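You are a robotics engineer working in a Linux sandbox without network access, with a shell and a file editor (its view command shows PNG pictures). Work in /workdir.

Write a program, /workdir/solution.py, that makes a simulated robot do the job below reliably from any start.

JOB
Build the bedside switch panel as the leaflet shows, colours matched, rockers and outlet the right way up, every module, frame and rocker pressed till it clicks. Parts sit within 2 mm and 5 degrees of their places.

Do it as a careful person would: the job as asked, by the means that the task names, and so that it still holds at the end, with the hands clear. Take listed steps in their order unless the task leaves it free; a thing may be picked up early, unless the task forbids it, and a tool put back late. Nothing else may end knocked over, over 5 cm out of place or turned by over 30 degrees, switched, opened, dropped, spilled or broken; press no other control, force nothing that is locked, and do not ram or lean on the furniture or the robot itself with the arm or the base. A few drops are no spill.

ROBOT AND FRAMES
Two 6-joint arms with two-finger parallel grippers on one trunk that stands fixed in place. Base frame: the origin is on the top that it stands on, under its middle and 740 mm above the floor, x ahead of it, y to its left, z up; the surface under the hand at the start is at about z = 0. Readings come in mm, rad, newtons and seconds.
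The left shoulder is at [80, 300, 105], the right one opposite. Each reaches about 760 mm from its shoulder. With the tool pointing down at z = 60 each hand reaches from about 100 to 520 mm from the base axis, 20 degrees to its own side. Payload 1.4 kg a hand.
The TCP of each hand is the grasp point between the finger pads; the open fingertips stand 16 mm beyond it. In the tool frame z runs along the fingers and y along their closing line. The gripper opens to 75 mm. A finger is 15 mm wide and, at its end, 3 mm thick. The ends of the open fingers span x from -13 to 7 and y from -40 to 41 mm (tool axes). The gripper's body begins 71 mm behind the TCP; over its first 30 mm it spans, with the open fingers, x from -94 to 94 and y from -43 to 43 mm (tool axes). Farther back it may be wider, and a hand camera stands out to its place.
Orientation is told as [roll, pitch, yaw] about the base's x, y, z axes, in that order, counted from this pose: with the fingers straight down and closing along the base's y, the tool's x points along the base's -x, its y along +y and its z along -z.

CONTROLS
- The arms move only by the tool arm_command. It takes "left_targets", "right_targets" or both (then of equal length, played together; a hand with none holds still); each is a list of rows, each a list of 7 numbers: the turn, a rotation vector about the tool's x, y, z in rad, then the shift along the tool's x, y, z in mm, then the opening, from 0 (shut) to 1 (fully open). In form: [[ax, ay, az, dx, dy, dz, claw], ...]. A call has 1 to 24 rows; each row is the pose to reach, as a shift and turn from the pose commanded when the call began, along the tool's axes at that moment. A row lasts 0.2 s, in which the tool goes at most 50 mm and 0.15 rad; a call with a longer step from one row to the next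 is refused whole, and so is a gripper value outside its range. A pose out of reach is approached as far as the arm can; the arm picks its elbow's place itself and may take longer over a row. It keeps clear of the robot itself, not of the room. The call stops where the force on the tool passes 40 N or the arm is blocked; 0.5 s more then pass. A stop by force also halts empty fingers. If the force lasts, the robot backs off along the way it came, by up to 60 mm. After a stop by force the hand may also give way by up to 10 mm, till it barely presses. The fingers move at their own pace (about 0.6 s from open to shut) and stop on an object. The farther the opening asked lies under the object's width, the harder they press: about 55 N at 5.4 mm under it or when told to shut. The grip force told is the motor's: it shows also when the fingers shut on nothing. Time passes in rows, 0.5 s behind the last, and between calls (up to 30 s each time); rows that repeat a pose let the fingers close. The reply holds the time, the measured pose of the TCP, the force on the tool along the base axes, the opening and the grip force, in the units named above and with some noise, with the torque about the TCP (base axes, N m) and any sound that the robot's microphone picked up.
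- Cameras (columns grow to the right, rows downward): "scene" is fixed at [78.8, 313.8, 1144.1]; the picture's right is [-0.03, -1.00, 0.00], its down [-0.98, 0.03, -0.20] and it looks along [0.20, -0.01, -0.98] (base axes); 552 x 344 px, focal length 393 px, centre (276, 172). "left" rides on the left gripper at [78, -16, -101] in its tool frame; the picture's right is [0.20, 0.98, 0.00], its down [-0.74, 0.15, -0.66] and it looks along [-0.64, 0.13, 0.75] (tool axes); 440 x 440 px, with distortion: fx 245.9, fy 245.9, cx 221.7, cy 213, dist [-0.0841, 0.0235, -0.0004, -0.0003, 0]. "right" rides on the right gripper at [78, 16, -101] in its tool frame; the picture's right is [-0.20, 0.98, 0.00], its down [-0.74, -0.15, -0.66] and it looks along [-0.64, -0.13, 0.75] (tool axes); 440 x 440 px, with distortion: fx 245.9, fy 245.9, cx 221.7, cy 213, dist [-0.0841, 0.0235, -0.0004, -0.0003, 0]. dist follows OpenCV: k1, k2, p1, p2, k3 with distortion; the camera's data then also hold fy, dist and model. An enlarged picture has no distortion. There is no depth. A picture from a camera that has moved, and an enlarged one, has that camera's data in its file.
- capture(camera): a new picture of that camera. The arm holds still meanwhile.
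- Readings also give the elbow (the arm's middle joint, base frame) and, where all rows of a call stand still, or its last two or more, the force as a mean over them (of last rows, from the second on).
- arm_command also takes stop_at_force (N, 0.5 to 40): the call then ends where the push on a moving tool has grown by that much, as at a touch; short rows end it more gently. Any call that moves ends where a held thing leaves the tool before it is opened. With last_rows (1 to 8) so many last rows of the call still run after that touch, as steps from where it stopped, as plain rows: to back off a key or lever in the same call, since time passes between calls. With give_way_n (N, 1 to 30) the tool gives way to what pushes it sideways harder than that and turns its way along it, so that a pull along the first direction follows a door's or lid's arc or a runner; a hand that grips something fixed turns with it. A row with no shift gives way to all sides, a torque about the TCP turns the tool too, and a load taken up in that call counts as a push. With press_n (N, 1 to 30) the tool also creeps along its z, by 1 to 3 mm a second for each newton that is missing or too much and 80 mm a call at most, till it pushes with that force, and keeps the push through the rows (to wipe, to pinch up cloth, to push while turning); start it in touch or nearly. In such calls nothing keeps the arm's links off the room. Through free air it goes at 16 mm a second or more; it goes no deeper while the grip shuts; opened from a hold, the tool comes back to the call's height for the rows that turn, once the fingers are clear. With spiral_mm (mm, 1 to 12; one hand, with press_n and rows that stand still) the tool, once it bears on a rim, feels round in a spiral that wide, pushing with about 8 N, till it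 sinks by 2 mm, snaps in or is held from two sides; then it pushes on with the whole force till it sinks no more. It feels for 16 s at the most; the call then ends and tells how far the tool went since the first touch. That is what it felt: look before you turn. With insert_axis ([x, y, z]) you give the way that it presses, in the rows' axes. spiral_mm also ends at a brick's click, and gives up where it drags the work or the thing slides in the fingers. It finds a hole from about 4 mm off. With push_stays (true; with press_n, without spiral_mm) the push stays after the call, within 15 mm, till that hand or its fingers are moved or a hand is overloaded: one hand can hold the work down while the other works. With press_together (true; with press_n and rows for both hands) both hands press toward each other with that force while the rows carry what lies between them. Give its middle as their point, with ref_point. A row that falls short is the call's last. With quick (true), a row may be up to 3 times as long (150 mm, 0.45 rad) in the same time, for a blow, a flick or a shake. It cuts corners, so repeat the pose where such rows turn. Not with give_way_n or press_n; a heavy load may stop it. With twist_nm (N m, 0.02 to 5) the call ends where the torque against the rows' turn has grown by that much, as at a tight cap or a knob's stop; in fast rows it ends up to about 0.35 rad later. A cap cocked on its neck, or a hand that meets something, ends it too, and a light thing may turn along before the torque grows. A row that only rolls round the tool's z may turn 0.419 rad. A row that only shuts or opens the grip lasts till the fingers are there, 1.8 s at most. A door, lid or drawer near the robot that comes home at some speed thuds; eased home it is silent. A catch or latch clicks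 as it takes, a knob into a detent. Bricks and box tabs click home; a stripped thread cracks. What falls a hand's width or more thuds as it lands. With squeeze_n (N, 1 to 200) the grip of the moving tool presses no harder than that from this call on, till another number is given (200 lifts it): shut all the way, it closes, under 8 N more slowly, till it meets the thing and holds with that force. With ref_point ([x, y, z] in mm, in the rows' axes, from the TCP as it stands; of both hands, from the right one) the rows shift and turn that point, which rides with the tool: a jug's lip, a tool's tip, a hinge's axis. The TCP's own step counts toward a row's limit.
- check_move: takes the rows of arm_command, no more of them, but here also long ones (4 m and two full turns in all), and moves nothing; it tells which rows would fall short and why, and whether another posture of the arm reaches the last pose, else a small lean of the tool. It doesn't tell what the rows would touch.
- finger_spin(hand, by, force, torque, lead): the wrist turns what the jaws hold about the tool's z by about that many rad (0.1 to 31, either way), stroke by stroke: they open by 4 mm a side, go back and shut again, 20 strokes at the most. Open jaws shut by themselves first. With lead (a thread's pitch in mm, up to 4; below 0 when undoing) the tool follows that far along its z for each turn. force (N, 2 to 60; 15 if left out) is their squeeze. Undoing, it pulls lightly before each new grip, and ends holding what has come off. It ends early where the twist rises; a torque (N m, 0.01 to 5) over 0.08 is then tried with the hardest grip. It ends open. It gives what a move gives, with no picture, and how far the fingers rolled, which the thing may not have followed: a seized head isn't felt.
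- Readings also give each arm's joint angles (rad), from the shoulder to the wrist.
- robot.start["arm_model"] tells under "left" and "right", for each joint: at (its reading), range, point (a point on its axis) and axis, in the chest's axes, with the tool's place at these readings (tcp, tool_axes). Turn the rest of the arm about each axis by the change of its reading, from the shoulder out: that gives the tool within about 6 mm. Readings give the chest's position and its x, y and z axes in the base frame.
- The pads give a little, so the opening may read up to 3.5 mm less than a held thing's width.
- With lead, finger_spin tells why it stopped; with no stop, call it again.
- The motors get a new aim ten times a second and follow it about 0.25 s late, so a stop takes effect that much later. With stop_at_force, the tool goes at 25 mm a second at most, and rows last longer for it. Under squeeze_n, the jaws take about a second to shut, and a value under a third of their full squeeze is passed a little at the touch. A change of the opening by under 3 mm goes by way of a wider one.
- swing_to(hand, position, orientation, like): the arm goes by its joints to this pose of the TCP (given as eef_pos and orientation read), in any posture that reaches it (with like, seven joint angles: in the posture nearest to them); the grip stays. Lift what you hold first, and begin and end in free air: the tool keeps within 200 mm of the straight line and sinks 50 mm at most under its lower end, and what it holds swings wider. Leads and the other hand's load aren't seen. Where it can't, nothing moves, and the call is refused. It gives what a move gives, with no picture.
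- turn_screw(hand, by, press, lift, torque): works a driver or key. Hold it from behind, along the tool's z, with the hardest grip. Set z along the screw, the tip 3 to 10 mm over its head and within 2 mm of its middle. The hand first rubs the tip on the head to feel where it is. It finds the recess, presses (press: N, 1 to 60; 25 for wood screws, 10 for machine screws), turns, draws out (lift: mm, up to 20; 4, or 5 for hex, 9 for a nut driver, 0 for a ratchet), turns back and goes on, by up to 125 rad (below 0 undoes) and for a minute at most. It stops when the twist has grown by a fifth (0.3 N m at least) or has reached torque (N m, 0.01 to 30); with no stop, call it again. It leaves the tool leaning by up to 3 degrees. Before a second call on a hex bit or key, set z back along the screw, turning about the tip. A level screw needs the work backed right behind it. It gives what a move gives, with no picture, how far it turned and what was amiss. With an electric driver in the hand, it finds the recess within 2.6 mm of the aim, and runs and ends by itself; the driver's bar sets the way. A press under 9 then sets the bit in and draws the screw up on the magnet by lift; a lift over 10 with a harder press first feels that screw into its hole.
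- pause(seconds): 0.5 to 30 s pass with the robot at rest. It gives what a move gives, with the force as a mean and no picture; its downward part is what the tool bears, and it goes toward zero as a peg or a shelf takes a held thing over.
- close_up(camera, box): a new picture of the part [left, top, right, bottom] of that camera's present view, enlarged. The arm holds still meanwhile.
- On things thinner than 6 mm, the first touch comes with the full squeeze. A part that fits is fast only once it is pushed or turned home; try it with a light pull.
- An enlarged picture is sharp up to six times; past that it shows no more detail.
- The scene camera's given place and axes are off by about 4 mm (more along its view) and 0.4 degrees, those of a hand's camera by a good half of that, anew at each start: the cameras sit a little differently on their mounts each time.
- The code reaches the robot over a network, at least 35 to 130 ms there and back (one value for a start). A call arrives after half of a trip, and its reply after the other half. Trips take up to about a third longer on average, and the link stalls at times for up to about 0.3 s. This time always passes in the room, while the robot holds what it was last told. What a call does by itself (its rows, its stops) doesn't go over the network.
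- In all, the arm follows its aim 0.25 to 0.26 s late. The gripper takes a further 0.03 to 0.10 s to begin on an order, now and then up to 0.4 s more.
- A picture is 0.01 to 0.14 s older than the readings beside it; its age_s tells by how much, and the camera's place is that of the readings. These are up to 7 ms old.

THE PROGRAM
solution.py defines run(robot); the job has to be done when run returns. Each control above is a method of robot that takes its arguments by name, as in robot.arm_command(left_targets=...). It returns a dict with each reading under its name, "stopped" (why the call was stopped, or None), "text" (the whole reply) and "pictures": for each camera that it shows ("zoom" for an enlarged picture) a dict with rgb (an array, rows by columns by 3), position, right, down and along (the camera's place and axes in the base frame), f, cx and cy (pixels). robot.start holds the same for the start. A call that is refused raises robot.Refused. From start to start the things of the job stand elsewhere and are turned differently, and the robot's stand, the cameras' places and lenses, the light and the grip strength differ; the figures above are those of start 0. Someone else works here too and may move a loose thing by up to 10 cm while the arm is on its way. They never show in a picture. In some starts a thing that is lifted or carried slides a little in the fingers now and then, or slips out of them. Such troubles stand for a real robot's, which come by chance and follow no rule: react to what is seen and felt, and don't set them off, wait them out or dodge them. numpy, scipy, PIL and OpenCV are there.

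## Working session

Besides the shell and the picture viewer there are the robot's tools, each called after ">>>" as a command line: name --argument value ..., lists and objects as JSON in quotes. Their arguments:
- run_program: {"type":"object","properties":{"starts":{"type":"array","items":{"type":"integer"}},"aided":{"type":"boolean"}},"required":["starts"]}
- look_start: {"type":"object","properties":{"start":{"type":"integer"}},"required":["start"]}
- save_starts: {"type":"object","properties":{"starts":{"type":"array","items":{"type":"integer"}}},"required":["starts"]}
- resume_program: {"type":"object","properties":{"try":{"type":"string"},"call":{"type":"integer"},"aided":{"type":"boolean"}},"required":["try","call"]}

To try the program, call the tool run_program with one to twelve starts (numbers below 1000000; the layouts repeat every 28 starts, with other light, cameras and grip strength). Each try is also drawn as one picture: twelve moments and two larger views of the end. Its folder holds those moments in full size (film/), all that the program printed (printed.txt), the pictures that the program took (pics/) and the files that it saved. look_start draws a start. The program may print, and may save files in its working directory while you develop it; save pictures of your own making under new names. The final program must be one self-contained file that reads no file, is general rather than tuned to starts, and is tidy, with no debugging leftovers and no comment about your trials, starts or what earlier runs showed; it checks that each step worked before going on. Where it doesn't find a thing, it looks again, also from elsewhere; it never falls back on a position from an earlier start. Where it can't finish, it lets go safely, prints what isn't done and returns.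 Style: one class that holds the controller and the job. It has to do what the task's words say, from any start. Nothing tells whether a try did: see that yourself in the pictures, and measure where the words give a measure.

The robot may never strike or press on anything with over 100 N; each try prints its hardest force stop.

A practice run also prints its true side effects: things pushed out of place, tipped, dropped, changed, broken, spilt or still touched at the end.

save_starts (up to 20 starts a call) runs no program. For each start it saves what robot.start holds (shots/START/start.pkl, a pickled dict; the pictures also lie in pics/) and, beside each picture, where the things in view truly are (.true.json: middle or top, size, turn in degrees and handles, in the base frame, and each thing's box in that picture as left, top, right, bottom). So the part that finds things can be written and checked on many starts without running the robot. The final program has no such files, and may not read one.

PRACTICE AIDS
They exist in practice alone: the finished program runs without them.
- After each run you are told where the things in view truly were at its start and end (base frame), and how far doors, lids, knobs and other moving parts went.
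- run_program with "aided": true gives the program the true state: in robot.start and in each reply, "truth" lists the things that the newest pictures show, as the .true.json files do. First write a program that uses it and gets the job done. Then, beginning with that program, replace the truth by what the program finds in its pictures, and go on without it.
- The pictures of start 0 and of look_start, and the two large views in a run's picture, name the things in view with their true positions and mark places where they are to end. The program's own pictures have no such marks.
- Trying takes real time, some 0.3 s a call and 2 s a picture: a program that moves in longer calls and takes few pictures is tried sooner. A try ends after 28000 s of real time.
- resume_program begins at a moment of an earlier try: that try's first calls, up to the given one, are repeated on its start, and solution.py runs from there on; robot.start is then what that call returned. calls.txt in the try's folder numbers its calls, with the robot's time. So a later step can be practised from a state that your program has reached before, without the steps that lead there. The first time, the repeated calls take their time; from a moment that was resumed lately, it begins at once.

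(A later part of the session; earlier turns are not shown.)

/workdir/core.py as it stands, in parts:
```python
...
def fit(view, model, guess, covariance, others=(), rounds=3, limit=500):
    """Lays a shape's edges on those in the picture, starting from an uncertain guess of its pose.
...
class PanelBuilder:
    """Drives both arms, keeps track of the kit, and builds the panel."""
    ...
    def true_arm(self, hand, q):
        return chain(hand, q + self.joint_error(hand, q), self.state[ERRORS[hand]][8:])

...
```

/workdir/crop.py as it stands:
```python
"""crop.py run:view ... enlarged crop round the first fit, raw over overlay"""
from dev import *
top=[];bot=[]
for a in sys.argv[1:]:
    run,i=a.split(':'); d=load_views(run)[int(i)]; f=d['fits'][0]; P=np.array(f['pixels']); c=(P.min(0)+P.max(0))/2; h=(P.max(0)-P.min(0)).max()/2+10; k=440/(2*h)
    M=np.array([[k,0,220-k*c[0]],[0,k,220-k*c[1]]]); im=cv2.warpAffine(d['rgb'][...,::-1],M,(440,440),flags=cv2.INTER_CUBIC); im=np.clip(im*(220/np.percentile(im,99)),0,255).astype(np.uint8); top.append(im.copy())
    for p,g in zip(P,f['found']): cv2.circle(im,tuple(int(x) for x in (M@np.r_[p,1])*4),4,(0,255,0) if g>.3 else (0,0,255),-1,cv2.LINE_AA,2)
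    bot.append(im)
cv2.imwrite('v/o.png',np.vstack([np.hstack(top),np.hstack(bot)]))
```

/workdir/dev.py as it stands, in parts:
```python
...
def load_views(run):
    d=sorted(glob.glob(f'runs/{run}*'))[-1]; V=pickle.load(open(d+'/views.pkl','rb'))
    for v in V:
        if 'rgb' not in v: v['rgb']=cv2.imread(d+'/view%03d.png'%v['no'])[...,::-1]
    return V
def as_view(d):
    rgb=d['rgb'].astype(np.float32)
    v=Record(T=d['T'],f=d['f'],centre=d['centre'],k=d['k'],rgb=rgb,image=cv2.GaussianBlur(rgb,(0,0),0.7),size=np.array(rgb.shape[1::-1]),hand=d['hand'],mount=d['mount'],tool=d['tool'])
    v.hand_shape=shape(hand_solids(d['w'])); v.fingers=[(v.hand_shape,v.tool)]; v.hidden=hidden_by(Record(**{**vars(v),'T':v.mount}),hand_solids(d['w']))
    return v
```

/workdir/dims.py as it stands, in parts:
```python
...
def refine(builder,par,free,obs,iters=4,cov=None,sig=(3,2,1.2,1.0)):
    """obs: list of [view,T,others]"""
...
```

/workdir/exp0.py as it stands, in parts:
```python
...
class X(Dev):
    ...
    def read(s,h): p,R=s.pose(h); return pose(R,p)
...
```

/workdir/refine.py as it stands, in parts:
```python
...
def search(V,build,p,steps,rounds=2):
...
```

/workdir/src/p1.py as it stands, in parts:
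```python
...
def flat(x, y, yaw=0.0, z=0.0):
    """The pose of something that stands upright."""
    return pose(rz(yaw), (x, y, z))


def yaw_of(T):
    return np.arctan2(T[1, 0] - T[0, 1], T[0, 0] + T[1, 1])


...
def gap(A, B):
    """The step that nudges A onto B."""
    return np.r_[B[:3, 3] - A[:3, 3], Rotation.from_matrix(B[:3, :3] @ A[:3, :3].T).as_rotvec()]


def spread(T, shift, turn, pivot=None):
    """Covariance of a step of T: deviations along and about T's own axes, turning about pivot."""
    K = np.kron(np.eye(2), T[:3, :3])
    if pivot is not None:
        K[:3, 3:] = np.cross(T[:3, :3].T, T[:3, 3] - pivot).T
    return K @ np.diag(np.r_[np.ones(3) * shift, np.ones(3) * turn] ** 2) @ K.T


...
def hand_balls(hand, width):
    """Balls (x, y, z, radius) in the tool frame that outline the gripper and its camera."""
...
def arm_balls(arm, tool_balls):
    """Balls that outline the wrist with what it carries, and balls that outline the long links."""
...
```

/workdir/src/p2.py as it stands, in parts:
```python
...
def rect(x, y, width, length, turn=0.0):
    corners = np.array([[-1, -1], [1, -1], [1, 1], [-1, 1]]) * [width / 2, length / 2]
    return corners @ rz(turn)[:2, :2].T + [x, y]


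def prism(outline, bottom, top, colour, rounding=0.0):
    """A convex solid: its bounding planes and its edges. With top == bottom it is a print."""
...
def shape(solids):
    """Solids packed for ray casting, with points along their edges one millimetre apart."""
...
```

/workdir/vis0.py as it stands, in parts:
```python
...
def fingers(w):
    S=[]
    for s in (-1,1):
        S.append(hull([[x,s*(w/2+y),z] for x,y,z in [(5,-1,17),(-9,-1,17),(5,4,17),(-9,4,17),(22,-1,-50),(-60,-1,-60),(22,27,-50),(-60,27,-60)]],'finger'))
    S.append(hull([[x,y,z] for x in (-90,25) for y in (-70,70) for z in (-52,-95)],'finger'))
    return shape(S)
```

View /workdir/runs/022_start35/film.png

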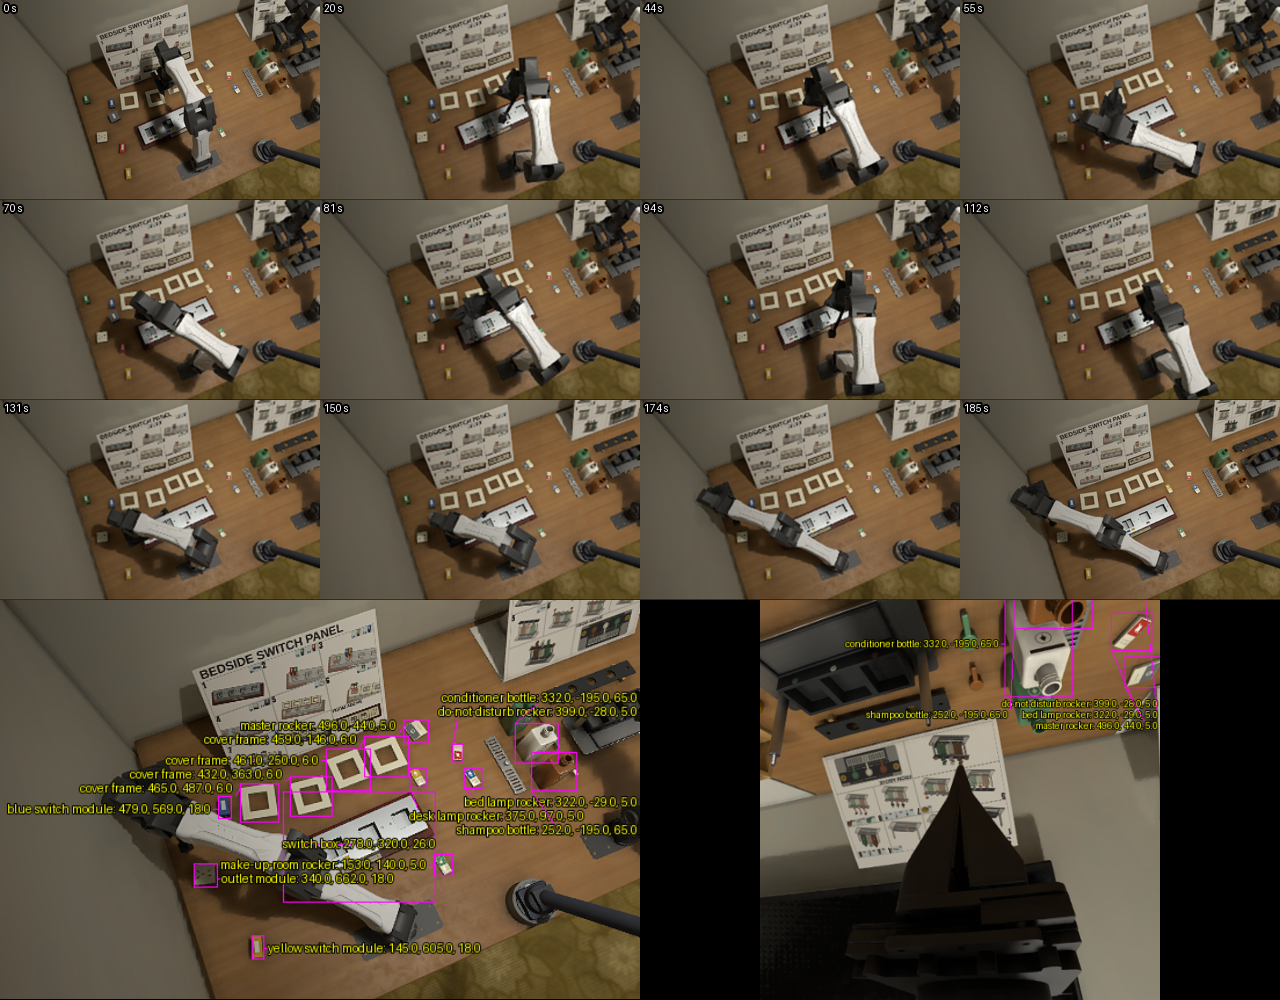

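```bash
cd /workdir && ls runs/022_start35/film | tail -3; tail -8 runs/022_start35/calls.txt | cut -c1-220; cat > a.py <<'E'
from dev import *
V=load_views('022_start35'); d=V[25]
b=PanelBuilder(Record(start=pickle.load(open('shots/7/start.pkl','rb')))); b.state=d['state']
print(np.degrees(b.state[:8]),b.state[8:11])
a=b.true_arm('left',d['q']); print(a.points, a.tool); w,l=arm_balls(a,hand_balls('left',42)); print(w[np.argsort(-(w[:,1]+w[:,3]))[:5]])
E
python3 a.py; python3 - <<'E'
import cv2,glob
f=sorted(glob.glob('/workdir/runs/022_start35/film/*'))
print([(x.split('/')[-1],cv2.imread(x).shape) for x in f[-3:]])
im=cv2.imread(f[-1]); cv2.imwrite('/workdir/v/o.png',cv2.resize(im[60:330,20:380],None,fx=2.5,fy=2.5,interpolation=cv2.INTER_CUBIC))
E
```

```text
09_150s.png
10_174s.png
11_185s.png
60 168.8 s arm_command
61 174.1 s arm_command
62 176.6 s arm_command
63 178.1 s arm_command
64 179.4 s swing_to
65 183.0 s arm_command
66 183.9 s swing_to
67 185.0 s arm_command
[ 0.13 -0.45 -0.22 -1.56  0.1   1.95  0.06  0.31] [-7.72 -0.27 -3.81]
[[ 52.28 299.73 101.19]
 [ 66.65 313.64 101.19]
 [226.9  468.76 242.46]
 [406.98 643.06 271.02]
 [440.53 675.54 213.61]
 [440.53 675.54 213.61]] [[ -0.65   0.03   0.76 537.52]
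 [  0.03   1.    -0.02 674.18]
 [ -0.76   0.01  -0.65  71.55]
 [  0.     0.     0.     1.  ]]
[[473.97 707.91 251.48  34.  ]
 [497.86 712.03 107.32  11.  ]
 [515.5  711.23 127.74  11.  ]
 [533.8  710.39 148.91  11.  ]
 [484.18 710.32 119.07  11.  ]]
[('09_150s.png', (400, 640, 3)), ('10_174s.png', (400, 640, 3)), ('11_185s.png', (400, 640, 3))]
```

View /workdir/v/o.png

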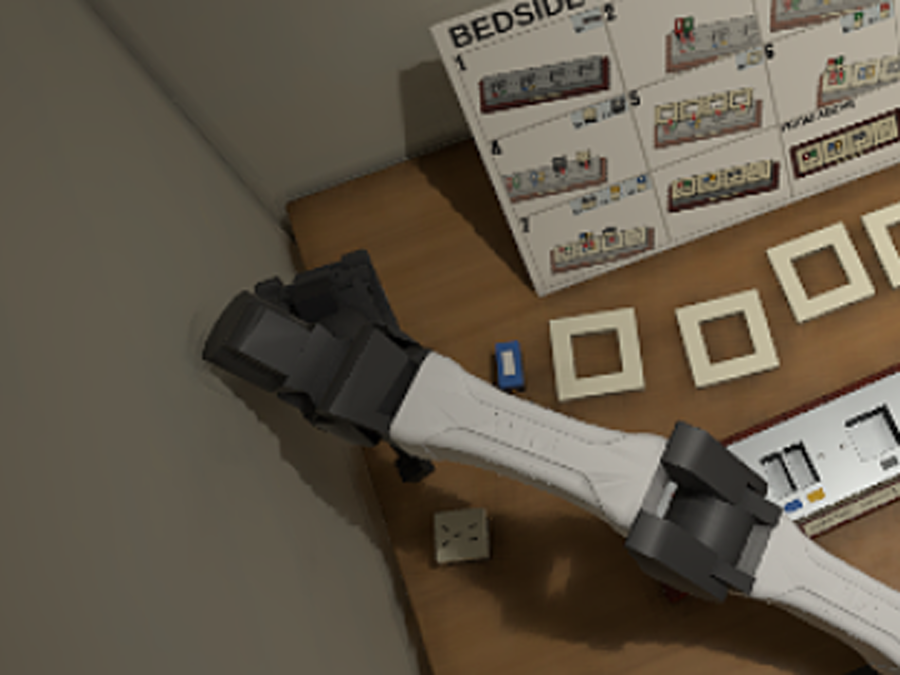

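```bash
cd /workdir && cat > around.sh <<'E'
#!/bin/bash
# around.sh run pattern before after [nth]
d=$(ls -d runs/$1* | tail -1); grep -Ev "${X:-likeness}" $d/dev.txt > /tmp/x.txt; n=$(grep -n "$2" /tmp/x.txt | sed -n "${5:-1}p" | cut -d: -f1); sed -n "$((n-$3)),$((n+$4))p" /tmp/x.txt | cut -c1-${W:-150}
E
chmod +x around.sh; ./around.sh 022_start33 "fingers missed" 9 14; echo; W=260 ./around.sh 022_start33 "was blocked" 3 4; echo;  ./around.sh 022_start41 "doesn't show" 16 1; echo; ./around.sh 022_start54 "fingers missed" 9 6; echo; W=330 ./around.sh 022_start48 "out of reach" 6 2
```

```text
 120   349   travelled left [ 0.97  0.49 -0.08 -0.44  0.21 -1.82] [232. 683.  70.]
 121   349   look v44 left f 552
 121   349   fit v44 n712 score 0.49 len 352 step [-0.9  2.4  1.2] [1.1 0.2 0.8]
 121   349   recognise yellow module 1.37 (228 688 1 111deg) err 3.4 4.0 0.4deg foot 0 tilt 0
 121   349   note yellow module 1.37 (229 687 0 111deg) err 4.0 3.2 0.4deg foot 0 tilt 0
 122   354   settled miss [-0.1  0.3  1.4] [ 0.  -0.2 -0.2]
 123   357   stroke to h 0.0 F 0.8: at [-0.5 -0.6  1.4] [-0.3 -0.1 -0.2] force [0.2, -0.8, 0.9] w 74.8
 124   359   grip 0 -> 48.2
 125   360   grip 65 -> 65.1
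 125   360   raised RuntimeError('the fingers missed the yellow module')
 125   360 take yellow module
 125   360   way left turn 2 tilt -0.4 effort 6.0
 126   364   travelled left [ 0.9   0.39  0.14 -0.65  0.39 -1.96] [231. 683.  69.]
 127   364   look v45 left f 557
 127   364   fit v45 n712 score 0.65 len 320 step [ 0.6 -2.   0.5] [-0.8 -0.3 -0.1]
 127   364   recognise yellow module 1.50 (230 685 1 111deg) err 4.6 2.1 0.2deg foot 0 tilt 0
 127   364   note yellow module 1.50 (230 686 0 111deg) err 4.5 2.5 0.2deg foot 0 tilt 0
 128   370   settled miss [-0.5  0.2  1.1] [ 0.  0. -0.]
 129   372   stroke to h 0.0 F 0.8: at [-0.8 -0.8  0.6] [-0.4  0.   0.1] force [0.2, 0.5, 0.5] w 70.4
 130   374   grip 0 -> 43.5
 130   374 insert left (-32 0 28)
 131   379   travelled left [-0.24 -0.12  0.51 -0.27  0.39 -1.33] [278. 351. 118.]
 132   379   look v46 left f 454
 132   379   fit v46 n712 score 0.18 len 283 step [-0.8 -2.1  1. ] [-2.1 -0.2 -0.2]

 179   531   stroke to h 0.0 F 0.8: at [-0.4 -0.6 -1.8] [-0.6  0.1 -0.1] force [0.4, 0.2, -0.4] w 64.8
 180   533   grip 0 -> 43.8
 180   533 insert left (129 0 28)
 181   535   ! arm_command {'stopped': 'stopped in row 5 (left hand): the arm was blocked; the commanded pose is now the measured one', 'the left forearm leant on something, up to 17 N': '', 'stops so far': 1, 'stopped in row 5 (left hand)': 'the arm was block
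 181   535   raised RuntimeError('the left arm stopped: stopped in row 5 (left hand): the arm was blocked; the commanded pose is now the measured one')
 181   535 insert left (129 0 28)
 181   535   resync left
 182   536     ! swing_to {'stops so far': 1}

  98   289   stroke to h 18.0 F 0.0: at [-0.2  0.6 17.4] [-0.   0.3 -0.2] force [-0.1, 0.2, -1.4] w 51.7
  98   289 take blue module
  98   289   way left turn 2 tilt 0.0 effort 2.0
 100   297   travelled left [ 0.06  0.37  0.03 -0.47 -0.02 -1.86] [452. 360.  68.]
 101   297   look v36 left f 540
 101   297   fit v36 n712 score 0.58 len 387 step [ 4.6  4.4 -1.2] [ 0.1  0.1 -0.3]
 101   297   recognise blue module 1.38 (456 363 -1 62deg) err 1.4 0.0 0.4deg foot 0 tilt 0
 101   297   note blue module 1.38 (456 364 0 62deg) err 1.5 0.6 0.4deg foot 0 tilt 0
 102   303   settled miss [-0.3  0.8  0.1] [-0.1  0.1  0.1]
 103   305   stroke to h 0.0 F 0.8: at [-0.9  0.8  0.8] [-0.2  0.2 -0. ] force [0.2, -0.1, 0.4] w 69.6
 104   307   grip 0 -> 46.4
 104   307 insert left (-54 0 28)
 105   311   travelled left [-0.67 -0.01  0.3  -0.36 -0.03 -0.88] [287. 173. 110.]
 106   311   look v37 left f 437
 106   311   fit v37 n712 score 0.21 len 358 step [-0.9  0.1  1.6] [-0.2  0.1 -0.5]
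 106   311   fit v37 n712 score 0.25 len 358 step [-0.6  4.   2.6] [ 1.8  0.1 -1. ]
 106   311   raised RuntimeError("the blue module doesn't show in the hand")
 106   311 insert left (-54 0 28)

 337   999   travelled left [-1.33  0.19  0.37 -0.57 -0.03  1.77] [101. -21.  47.]
 338   999   look v85 left f 539
 338   999   fit v85 n356 score 0.44 len 286 step [ 1.3 -8.   1. ] [ 0.  -0.2  0.1]
 338   999   recognise green rocker 1.27 (101 -31 1 4deg) err 3.4 -5.8 0.5deg foot 0 tilt 0
 338   999   note green rocker 1.27 (102 -30 0 4deg) err 3.8 -5.5 0.5deg foot 0 tilt 0
 340  1010   settled miss [-0.4 -0.1  0.4] [0.2 0.2 0. ]
 341  1012   stroke to h 0.0 F 0.8: at [0.8 0.4 0.8] [0.3 0.1 0.1] force [0.5, -0.2, 0.3] w 74.4
 342  1014   grip 0 -> 48.0
 343  1016   grip 64 -> 64.3
 343  1016   raised RuntimeError('the fingers missed the green rocker')
 343  1016 take green rocker
 343  1016   way left turn 3 tilt -0.2 effort 5.3
 345  1027   travelled left [-1.47  0.63 -0.21 -0.24 -0.02 -0.06] [102. -30.  48.]
 346  1027   look v86 left f 562
 346  1027   fit v86 n356 score 0.06 len 220 step [-6.3 -9.9 -0.3] [-0.1  0.  -0. ]
 346  1027   fit v86 n356 score 0.09 len 238 step [ 1.2 -1.3  0.5] [0.1 0.1 0.4]

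 343  1007   settled miss [-0.5  0.3  0.2] [-0.1 -0.2 -0.2]
 344  1010   ! arm_command {'heard': 'snap'}
 344  1010   stroke to h 0.0 F 22.0: at [-2.3  4.3 -3.3] [ 1.6  0.4 -0.2] force [-0.8, 1.2, 18.8] w 21.9
 345  1012   stroke to h 16.0 F 0.0: at [-0.3  0.1 14.4] [ 0.   0.1 -0.2] force [0.3, 0.3, 0.2] w 22.0
 345  1012 take blue rocker
 345  1012   way left turn 2 tilt 0.0 effort 0.9
 347  1018   ! arm_command {'left hand out of reach, approached as far as the arm can': "row 2 (row 2: the arm would meet the robot's body; short by 6.0 mm and 0.0 rad)"}
 347  1018   raised RuntimeError('the left arm stopped: left hand out of reach, approached as far as the arm can')
 347  1018 take blue rocker
```

```bash
cd /workdir && export OMP_NUM_THREADS=1; python3 crop.py 022_start41:37 022_start33:46 022_start41:38; ./around.sh 022_start33 "look v46" 0 16; grep -h "held off" -B2 runs/022*/dev.txt | grep fit | awk '{n=$5; s[n]=s[n]" "$7} END{for(k in s) print k, s[k]}' | python3 -c "
import sys,numpy as np
for l in sys.stdin:
    a=l.split(); x=np.array(a[1:],float); x=np.maximum(x[::2],x[1::2]); print(a[0],len(x),np.percentile(x,[0,5,25,50,90]).round(2))"
```

```text
 132   379   look v46 left f 454
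 132   379   fit v46 n712 score 0.18 len 283 step [-0.8 -2.1  1. ] [-2.1 -0.2 -0.2]
 132   379   fit v46 n712 score 0.63 len 244 step [-1.   5.3  2.4] [-0.7 -0.4 -1. ]
 132   379   held off [ 6.5  0.8 -0.3] [-0.8 -0.4  0.6]
 132   379   fit v46 n12024 score 0.63 len 1277 step [-1.5 -0.3 -0.8] [-0.3  0.4 -0.1]
 132   379   box (279 326 0 -89deg) err 0.9 0.4 -0.2deg foot 0 tilt 0 errs [-0.3 -0.4 -0.3 -0.2 -0.5  2.2  0.1  0.4] [-2.  4. -5.]
 132   379   line_up left (-32 0 28) (278 326 -0)
 134   391     settled miss [0.2 0.5 0.4] [-0.1 -0.1  0. ]
 135   391     look v47 left f 442
 135   391     fit v47 n712 score 0.66 len 243 step [ 0.1 -0.5  0.1] [-0.3 -0.3 -0. ]
 135   391     fit v47 n712 score 0.66 len 243 step [ 0.1 -0.5  0.1] [-0.4 -0.3 -0. ]
 135   391     held off [ 6.1  0.9 -0.6] [-1.1 -0.7  0.5]
 135   391     fit v47 n12024 score 0.63 len 1208 step [-0.1  0.4  0.1] [-0.1  0.1  0.1]
 137   402     settled miss [-0.4 -1.  -0.2] [-0.1  0.   0. ]
 138   402     look v48 left f 442
 138   402     fit v48 n712 score 0.67 len 243 step [ 0.1 -0.1 -0.3] [-0.2 -0.3 -0. ]
 138   402     fit v48 n712 score 0.67 len 243 step [ 0.1 -0.1 -0.3] [-0.3 -0.3 -0. ]
n896 23 [0.53 0.55 0.6  0.61 0.66]
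n494 19 [0.43 0.47 0.52 0.54 0.58]
n834 22 [0.53 0.53 0.56 0.66 0.7 ]
n1568 73 [0.38 0.41 0.5  0.56 0.61]
n712 113 [0.47 0.53 0.58 0.62 0.69]
n356 84 [0.46 0.5  0.54 0.57 0.67]
```

View /workdir/v/o.png

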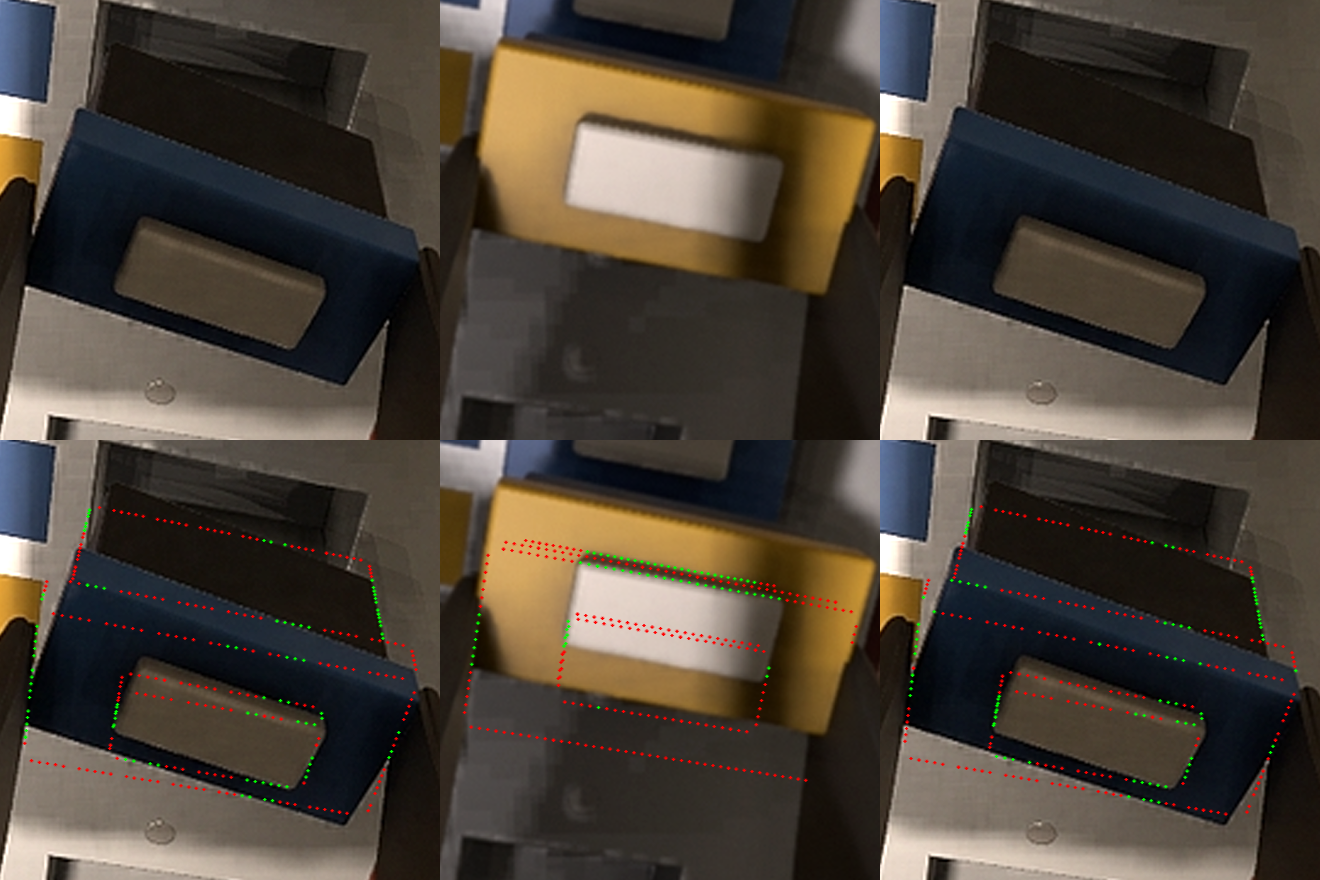

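```bash
cd /workdir && cat > stats.py <<'E'
import re,sys,glob,collections,numpy as np
np.set_printoptions(precision=1,suppress=True,linewidth=170)
S=collections.defaultdict(list)
for f in sorted(glob.glob(f'runs/{sys.argv[1]}*/dev.txt')):
    kind=None; n=0; L=open(f).read().split('\n')
    for i,l in enumerate(L):
        m=re.search(r' take (.*)',l)
        if m: name=m[1]; kind='module' if 'module' in name or 'outlet' in name else 'frame' if 'frame' in name else 'rocker'
        if ' insert ' in l: n=0
        if ' line_up ' in l:
            n+=1
            if n>1: print(f[5:-8],l[:12],name,'line_up no',n)
        m=re.search(r'held off \[(.*)\] \[(.*)\]',l)
        if m: S['held '+kind].append(np.array((m[1]+' '+m[2]).split(),float))
        m=re.search(r'stroke to h (\S+) F (\S+): at \[(.*?)\]',l)
        if m and m[2] in('3.0','22.0','30.0','24.0'): S['stroke %s h%s F%s'%(kind,m[1],m[2])].append(np.array(m[3].split(),float))
        m=re.search(r'recognise .* (\d\.\d\d) .*err (\S+) (\S+) (\S+)deg',l)
        if m and kind: S['hover '+kind].append(np.array([10*float(m[1]),*m.groups()[1:]],float))
        if '!' in l and "{'heard': 'snap'}" not in l and 'stops so far' not in l: print(f[5:-8],l[:150])
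for k in sorted(S):
    a=np.array(S[k]); print(k,len(a),'mean',a.mean(0),'min',a.min(0),'max',a.max(0))
E
python3 stats.py 022
```

```text
022_start33  347  1046   green rocker line_up no 2
022_start35   60   169   ! arm_command {'the left forearm leant on something, up to 14 N': ''}
022_start35   61   174   ! arm_command {'the left forearm leant on something, up to 12 N': ''}
022_start35   62   177   ! arm_command {'the left forearm leant on something, up to 14 N': ''}
022_start36  266   789   ! arm_command {'heard': 'pop'}
022_start36  391  1159   ! arm_command {'heard': 'pop'}
022_start48  347  1018   ! arm_command {'left hand out of reach, approached as far as the arm can': "row 2 (row 2: the arm would meet the robot's body; short by 6
022_start48  349  1022   ! arm_command {'left hand out of reach, approached as far as the arm can': "row 13 (row 13: the arm would meet the robot's body; short by
022_start48  351  1026   ! arm_command {'left hand out of reach, approached as far as the arm can': "row 12 (row 12: the arm would meet the robot's body; short by
022_start54  141   414   yellow module line_up no 2
held frame 73 mean [-0.3 -0.2  0.5  0.   0.  -0. ] min [-1.5 -1.9 -2.  -0.7 -0.6 -0.4] max [1.1 0.9 2.5 0.7 0.8 0.4]
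held module 158 mean [-0.2 -0.1  0.5  0.   0.2  0. ] min [-7.5 -1.7 -2.8 -1.1 -1.6 -1.3] max [6.5 1.3 4.  1.4 2.9 1.2]
held rocker 103 mean [-0.3  0.1  0.4  0.   1.7 -0.2] min [-4.1 -2.5 -4.2 -0.8 -4.8 -1.1] max [3.9 1.4 3.1 1.4 8.6 1.1]
hover frame 25 mean [13.5  0.4 -0.8  0.4] min [12.6 -2.5 -4.6 -0.7] max [15.2  2.6  3.3  2.5]
hover module 50 mean [13.9  0.7  0.2  0.2] min [10.9 -3.6 -7.1 -1. ] max [15.9  7.   4.   1.6]
hover rocker 38 mean [13.  -0.5 -0.8  2.5] min [11.  -5.1 -6.4 -1.1] max [14.8  4.1  4.  90. ]
stroke frame h0.0 F22.0 23 mean [-1.3 -0.3 -2.2] min [-2.8 -3.2 -3.9] max [-0.2  4.  -1. ]
stroke frame h2.0 F3.0 18 mean [-0.  -0.   1.4] min [-0.7 -1.   0.6] max [0.6 1.1 2.8]
stroke frame h7.0 F3.0 6 mean [ 0.1 -0.2  5.6] min [-0.8 -1.3  4.7] max [0.7 0.6 7.4]
stroke module h-2.0 F3.0 8 mean [ 0.6 -0.9  0.4] min [-1.6 -4.4 -2.9] max [3.1 0.4 2.5]
stroke module h0.0 F22.0 3 mean [-1.5 -0.2 -1.9] min [-3.3 -3.  -2.1] max [-0.3  1.2 -1.6]
stroke module h0.0 F24.0 39 mean [-0.9 -0.4 -3. ] min [-3.  -4.4 -5.7] max [ 2.1  3.4 -1.1]
stroke module h18.0 F3.0 40 mean [-0.  -0.3 15.7] min [-0.9 -1.8 11.4] max [ 1.7  1.4 23.2]
stroke rocker h-1.0 F3.0 14 mean [-0.2  0.1  0.2] min [-1.3 -1.  -1.6] max [1.1 2.1 2.4]
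stroke rocker h-2.0 F3.0 11 mean [-0.2  0.7  1.7] min [-1.6 -1.8 -4.8] max [0.8 4.6 4.5]
stroke rocker h0.0 F22.0 19 mean [-1.5  0.4 -3.2] min [-3.6 -3.5 -5.7] max [ 3.4  5.8 -1.6]
stroke rocker h0.0 F30.0 1 mean [-0.1  5.6 -5. ] min [-0.1  5.6 -5. ] max [-0.1  5.6 -5. ]
stroke rocker h3.0 F3.0 10 mean [-0.6  0.3  2.1] min [-1.3 -1.8  0.4] max [1.1 1.5 7.1]
```

```bash
cd /workdir && X="likeness|fit |look v" ./around.sh 022_start36 "pop" 9 12 1; echo;  X="likeness|fit |look v" ./around.sh 022_start36 "pop" 12 12 2; grep -c "F 30" runs/022*/dev.txt | grep -v ":0"; ls runs/022_start36 | grep -v view
```

```text
 259   766 insert right (43 0 52)
 260   770   travelled right [ 1.02  0.37 -0.11 -0.26  0.    0.49] [253. -31. 100.]
 261   770   held off [-0.4  0.9  0.2] [-0.1 -0.1  0.1]
 261   770   box (287 12 0 -92deg) err 0.5 -1.2 -0.6deg foot 0 tilt 0 errs [ 0.1 -0.5  0.4  0.1 -0.4  1.9  0.1  0.3] [ 2.  3. -5.]
 261   770   line_up right (43 0 52) (286 13 0)
 263   782     settled miss [-0.   0.1 -0. ] [ 0.  -0.   0.1]
 264   782     held off [-0.6  0.9  0.1] [-0.2 -0.3  0.1]
 265   787   ! arm_command {'heard': 'snap'}
 265   787   stroke to h 2.0 F 3.0: at [-0.2  0.5  0.6] [0.1 0.2 0. ] force [0.6, 1.1, 1.8] w 17.9
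 266   789   ! arm_command {'heard': 'pop'}
 266   789   stroke to h 0.6 F 1.0: at [-0.3  0.4  1.1] [ 0.2 -0.1  0. ] force [0.3, 0.5, 1.8] w 17.9
 267   790   grip 26.0 -> 25.6
 268   792   stroke to h 18.0 F 0.0: at [ 1.1  1.3 17.8] [ 0.2 -0.   0. ] force [-0.1, -0.1, -0.2] w 25.6
 268   792 take frame 4
 268   792   way right turn 1 tilt 0.0 effort 0.0
 269   797   travelled right [ 0.41  0.5  -0.08 -0.43  0.01  1.09] [ 424. -183.   49.]
 270   797   recognise frame 4 1.27 (456 -187 -3 -2deg) err -1.3 0.5 0.2deg foot 0 tilt 0
 270   797   note frame 4 1.27 (455 -188 0 -2deg) err -2.5 -1.3 0.2deg foot 0 tilt 0
 271   802   settled miss [0.4 0.1 0.2] [-0.1 -0.2  0.1]
 272   805   stroke to h 0.0 F 0.8: at [0.2 0.3 0.6] [ 0.1 -0.1  0.2] force [0.3, 0.3, 0.9] w 38.8
 273   806   grip 0 -> 17.5
 273   806 insert right (129 0 52)

 380  1123   grip 0 -> 43.3
 380  1123 insert left (-54 0 60)
 382  1131   travelled left [-0.91  0.29  0.   -0.34 -0.01 -0.66] [287.  66.  99.]
 383  1131   held off [-1.5 -0.1  0.9] [ 0.4  0.9 -0.4]
 383  1131   box (287 12 0 -92deg) err 1.0 -0.5 -0.5deg foot 0 tilt 0 errs [ 0.   0.  -0.2  3.1  0.9 -2.1  0.   0.3] [12. -5. -7.]
 383  1131   line_up left (-54 0 60) (287 12 1)
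 385  1142     settled miss [ 0.  -0.2  0.3] [-0.1 -0.   0.2]
 386  1142     held off [-1.  -0.1  0.4] [ 0.6  1.5 -0.5]
 388  1154     settled miss [-0.2 -0.2  0.4] [-0.2  0.  -0. ]
 389  1154     held off [-0.7 -0.2 -0.1] [ 0.6  1.5 -0.5]
 390  1157   ! arm_command {'heard': 'snap'}
 390  1157   stroke to h -1.0 F 3.0: at [-0.6 -0.8 -1.6] [-0.3 -0.  -0.2] force [0.1, -0.3, 3.2] w 43.3
 391  1159   ! arm_command {'heard': 'pop'}
 391  1159   stroke to h 0.0 F 1.0: at [ 0.  -0.1 -0.8] [-0.3 -0.1 -0.1] force [-0.6, 0.5, 0.8] w 43.3
 392  1161   grip 51 -> 51.3
 393  1162   stroke to h 18.0 F 0.0: at [ 0.5 -0.1 15.5] [-0.1 -0.  -0.1] force [-0.8, -0.6, 0.6] w 51.3
 393  1162 take yellow rocker
 393  1162   way right turn 2 tilt 0.2 effort 2.5
 394  1167   travelled left [ 0.   -0.45  0.12 -0.15  0.    0.  ] [248. 299. 236.]
 395  1172   travelled right [ 0.22 -0.33  0.81 -0.5   0.21  1.43] [ 237. -270.   45.]
 396  1172   recognise yellow rocker 1.39 (237 -272 -1 -82deg) err 0.3 -1.4 0.2deg foot 0 tilt 0
 396  1172   note yellow rocker 1.39 (237 -273 0 -82deg) err 0.3 -2.1 0.2deg foot 0 tilt 0
 397  1177   settled miss [ 0.5 -0.4  0.1] [ 0.  -0.1 -0.1]
 398  1180   stroke to h 0.0 F 0.8: at [-0.5 -0.7  0.5] [ 0.  -0.3 -0.2] force [-0.1, 1.2, 0.6] w 63.7
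 399  1181   grip 0 -> 43.0
runs/022_start33/dev.txt:1
calls.txt
dev.txt
film
film.png
pics
printed.txt
solution.py
```

```bash
cd /workdir; grep -E "recognise.*rocker.*err \S+ \S+ -?[0-9]{2,}" runs/022*/dev.txt | cut -c1-170; cat refine.py; export OMP_NUM_THREADS=1; cat > a.py <<'E'
from dev import *
out=[]
for s in (32,33,36,46):
    for d in load_views(f'022_start{s}'):
        if d['load'] and 'rocker' in d['load'] and d['fits']: out.append((s,d['no'],d['load'],round(np.degrees(gap(d['fits'][0]['guess'],d['fits'][0]['T'])[3:]).max(),1),round(d['fits'][0]['score'],2)))
print([o for o in out if o[3]>4][:12], len(out))
E
python3 a.py
```

```text
runs/022_start35/dev.txt:  40   106   recognise blue rocker 1.31 (491 599 0 -154deg) err 168.8 627.7 -67.7deg foot 0 tilt 0
runs/022_start36/dev.txt: 418  1240   recognise grey rocker 1.15 (432 -322 -2 171deg) err 1.4 3.3 90.0deg foot 0 tilt 0
"""coordinate search of shape dims on logged close-ups"""
from dev import *
def views(runs,n,minf=450,maxd=260,pick=None):
    out=[]
    for run in runs:
        for d in load_views(run):
            fs=[f for f in d['fits'] if f['n']==n and f['score']>.38]
            if fs and norm(fs[-1]['eye'][:3,3]-fs[-1]['T'][:3,3])<maxd:
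                f=fs[-1]; v=as_view(d); v.T=f['eye']; v.fingers=[(v.hand_shape,f['tool'])]; v.guess=f['T']; v.d=d; v.run=run
                c=apply(f['T'],[0,0,10]); out.append(v)
    return out
def quality(v,m):
    r=fit(v,m,v.guess,spread(v.guess,1.2,.03),v.fingers,rounds=2,limit=300); return r
def search(V,build,p,steps,rounds=2):
    def total(p):
        rs=[quality(v,build(v,**p)) for v in V]; return np.mean([r.score for r in rs]),rs
    best,rs=total(p); print(best)
    for it in range(rounds):
        for k,st in steps.items():
            xs=np.array([-1,-.5,0,.5,1])*st/(it+1); ys=[total({**p,k:p[k]+x})[0] for x in xs]
            a=np.polyfit(xs,ys,2); p[k]+=np.clip(-a[1]/2/a[0],xs[0],xs[-1]) if a[0]<0 else xs[np.argmax(ys)]
        best,rs=total(p)
        for v,r in zip(V,rs): v.guess=r.T
        print('%.3f'%best,{k:round(float(x),2) for k,x in p.items()},flush=True)
    return rs
if __name__=='__main__':
    V=views(['020_start28','020_start55'],354); print(len(V))
    def build(v,w,h,y0,y1,pw,rd,lift):
        col='green' if v.d['no']==77 and '55' in v.run else 'red'
        return shape([prism(rect(0,0,w,44),10-h,10,'cream',rd),prism(rect(0,(y0+y1)/2,pw,y1-y0),10,10+lift,col)])
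    rs=search(V,build,dict(w=22,h=8.5,y0=-.7,y1=21,pw=20.3,rd=.6,lift=0.),dict(h=1.5,y0=.8,y1=.6,pw=.8,w=.8,rd=.6),3)
    for v,r in zip(V,rs): print(v.d['no'],v.d['load'],'%.2f'%r.score,(gap(inv(finger_pose(0,0,0)),inv(v.fingers[0][1])@r.T)[:3] if 0 else r.T[:3,3]).round(1),np.degrees(np.arccos(r.T[2,2])).round(1))
[] 88
```

```bash
cd /workdir && export OMP_NUM_THREADS=1; X=zzz ./around.sh 022_start36 "90.0deg" 9 16 | cut -c12-130; n=$(X=zzz ./around.sh 022_start36 "90.0deg" 9 0 | grep -o "look v[0-9]*" | tr -dc 0-9); python3 crop.py 022_start36:$n 022_start36:$((n+1)) 022_start36:$((n+3))
```

```text
  travelled right [-0.21  0.44  0.02 -0.47  0.01 -1.54] [ 437. -331.   46.]
  look v103 right f 540
  fit v103 n494 score 0.71 len 401 step [-5.1  9.5 -2.9] [ 0.5  0.3 -0.6]
  likeness grey rocker 0.45
  likeness grey rocker 0.61
  likeness grey rocker -0.45
  likeness grey rocker -0.61
  fit v103 n494 score 0.53 len 349 step [0.8 0.4 0.9] [-1.3  0.2 -0.1]
  likeness grey rocker 0.62
  recognise grey rocker 1.15 (432 -322 -2 171deg) err 1.4 3.3 90.0deg foot 0 tilt 0
  note grey rocker 1.15 (433 -321 0 171deg) err 2.0 4.4 90.0deg foot 0 tilt 0
take grey rocker
  way right turn 1 tilt 0.0 effort 0.0
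  travelled right [-0.19  0.41  0.06 -0.48  0.01 -1.58] [ 432. -319.   46.]
  look v104 right f 543
  fit v104 n494 score 0.50 len 351 step [-0.7 -1.1 -1.6] [-0.5  0.   0.3]
  likeness grey rocker 0.07
  likeness grey rocker -0.72
  likeness grey rocker -0.07
  likeness grey rocker 0.72
  fit v104 n494 score 0.74 len 350 step [-0.8 -0.6 -1.1] [ 1.2  0.7 -0.3]
  likeness grey rocker 0.74
  recognise grey rocker 1.48 (431 -322 -3 81deg) err 0.5 2.8 0.0deg foot 0 tilt 0
  note grey rocker 1.48 (432 -321 0 81deg) err 1.2 4.2 0.0deg foot 0 tilt 0
take grey rocker
  way right turn 2 tilt 0.0 effort 0.0
```

View /workdir/v/o.png

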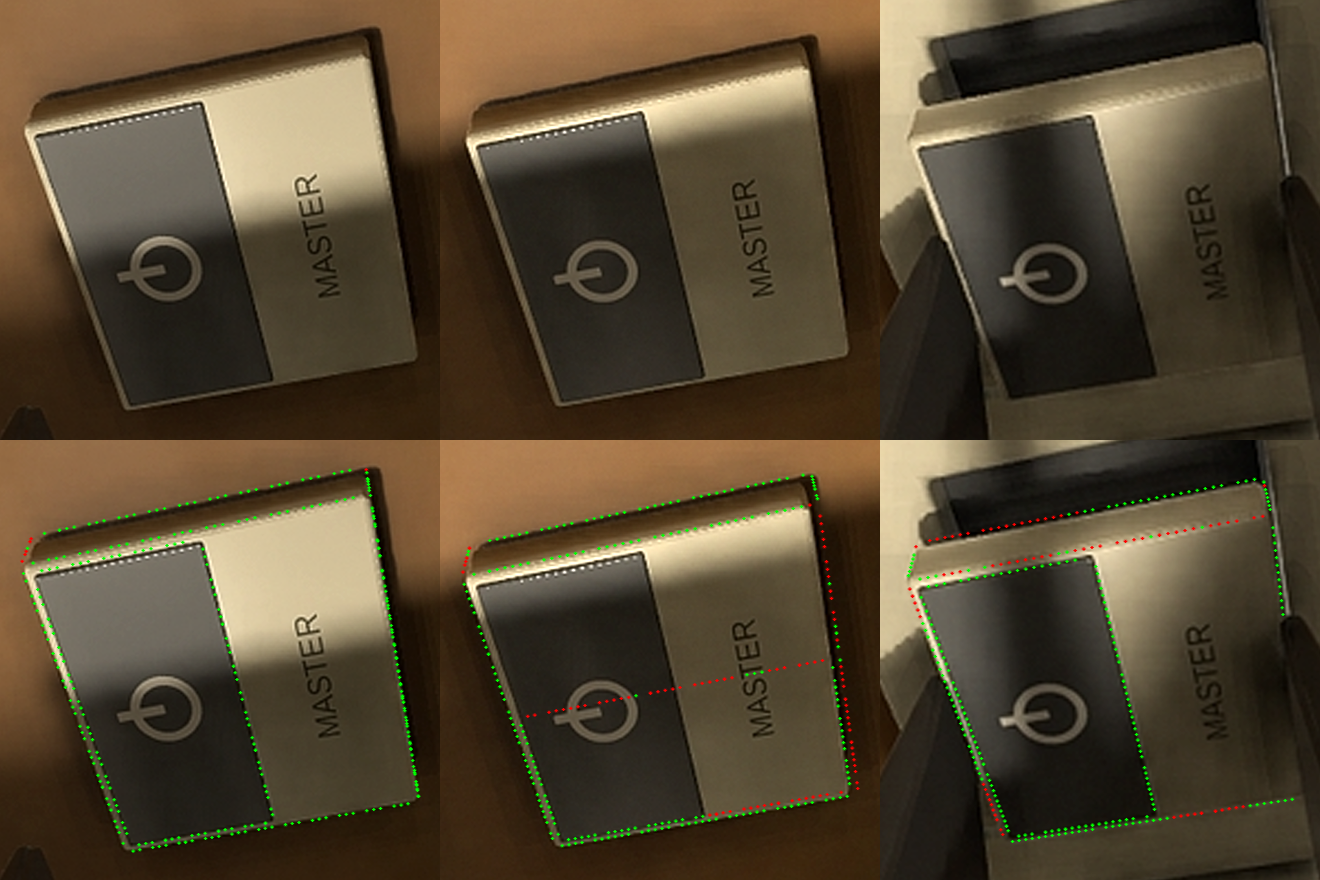

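```bash
cd /workdir && export OMP_NUM_THREADS=1; cat > a.py <<'E'
from dev import *
import refine
V=[]
for s in (32,33,36,46,48,54):
    for d in load_views(f'022_start{s}'):
        fs=[f for f in d['fits'] if f['n'] in (356,494) and f['score']>.45]
        if fs and not d['load'] and norm(fs[-1]['eye'][:3,3]-fs[-1]['T'][:3,3])<230:
            f=max(fs,key=lambda f:f['score']); v=as_view(d); v.T=f['eye']; v.fingers=[(v.hand_shape,f['tool'])]; T=f['T']; v.guess=flat(*T[:2,3],yaw_of(T),T[2,3]); v.wide=f['n']==494
            v.col=min((n for n in d['truth'] if 'rocker' in n),key=lambda n:norm(np.array(d['truth'][n]['centre'][:2])-T[:2,3])).split()[0]; V.append(v)
print(len(V),sum(v.wide for v in V))
def quality(v,m):
    g=flat(*v.guess[:2,3],yaw_of(v.guess),v.guess[2,3]); return fit(v,m,g,spread(g,1.2,(.004,.004,.02)),v.fingers,rounds=2,limit=300)
refine.quality=quality
def build(v,w,l,h,y0,y1,pw,rd,lift):
    W=w+23*v.wide
    return shape([prism(rect(0,0,W,l),0,h,'cream',rd),prism(rect(0,(y0+y1)/2,W-pw,y1-y0),10+lift,10+lift,v.col)])
p=dict(w=22,l=44,h=9.7,y0=-.7,y1=20.7,pw=2.5,rd=.6,lift=0.)
rs=refine.search(V,build,p,dict(h=1.2,rd=1.,y0=.8,y1=.6,pw=.8,w=.8,l=.8,lift=.6),3)
for v,r in zip(V,rs):
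    r=fit(v,build(v,**p),r.T,spread(r.T,1.5,.06),v.fingers,limit=300); t=gap(flat(0,0,yaw_of(r.T)),r.T)[3:]@v.fingers[0][1][:3,:3]; print('%.2f:%.1f/%.1f'%(r.score,np.degrees(t[1]),r.T[2,3]),end=' ')
E
python3 a.py
```

```text
34 8
0.5442319005374179
0.593 {'w': 21.92, 'l': 44.15, 'h': 10.03, 'y0': -0.76, 'y1': 20.75, 'pw': 3.3, 'rd': 0.41, 'lift': 0.6}
0.613 {'w': 21.9, 'l': 44.17, 'h': 10.12, 'y0': -0.8, 'y1': 20.58, 'pw': 3.05, 'rd': 0.4, 'lift': 0.58}
0.615 {'w': 21.9, 'l': 44.2, 'h': 10.09, 'y0': -0.86, 'y1': 20.61, 'pw': 3.04, 'rd': 0.4, 'lift': 0.55}
0.66:-0.5/-2.2 0.65:-0.1/4.9 0.59:-0.6/2.5 0.65:-0.1/-1.7 0.61:-0.4/-4.9 0.65:1.2/1.6 0.70:0.4/0.4 0.68:-2.0/1.6 0.75:-3.7/3.2 0.59:-1.6/1.4 0.57:-0.1/-5.0 0.68:-1.0/-4.7 0.57:-0.3/3.1 0.59:-1.1/5.2 0.60:0.4/-3.1 0.78:0.1/0.1 0.64:-0.4/2.3 0.66:-0.9/-2.3 0.71:-0.0/-4.4 0.72:-0.2/-4.1 0.72:-0.1/-3.9 0.60:-0.1/-1.8 0.62:-0.6/1.7 0.59:-5.1/2.3 0.66:-1.0/0.1 0.64:-1.0/1.4 0.66:-1.0/0.9 0.59:-0.7/-3.4 0.63:-0.6/2.6 0.58:-0.6/-2.2 0.65:-1.9/2.7 0.61:-1.2/2.9 0.63:0.0/-1.9 0.56:-1.1/2.1 
```

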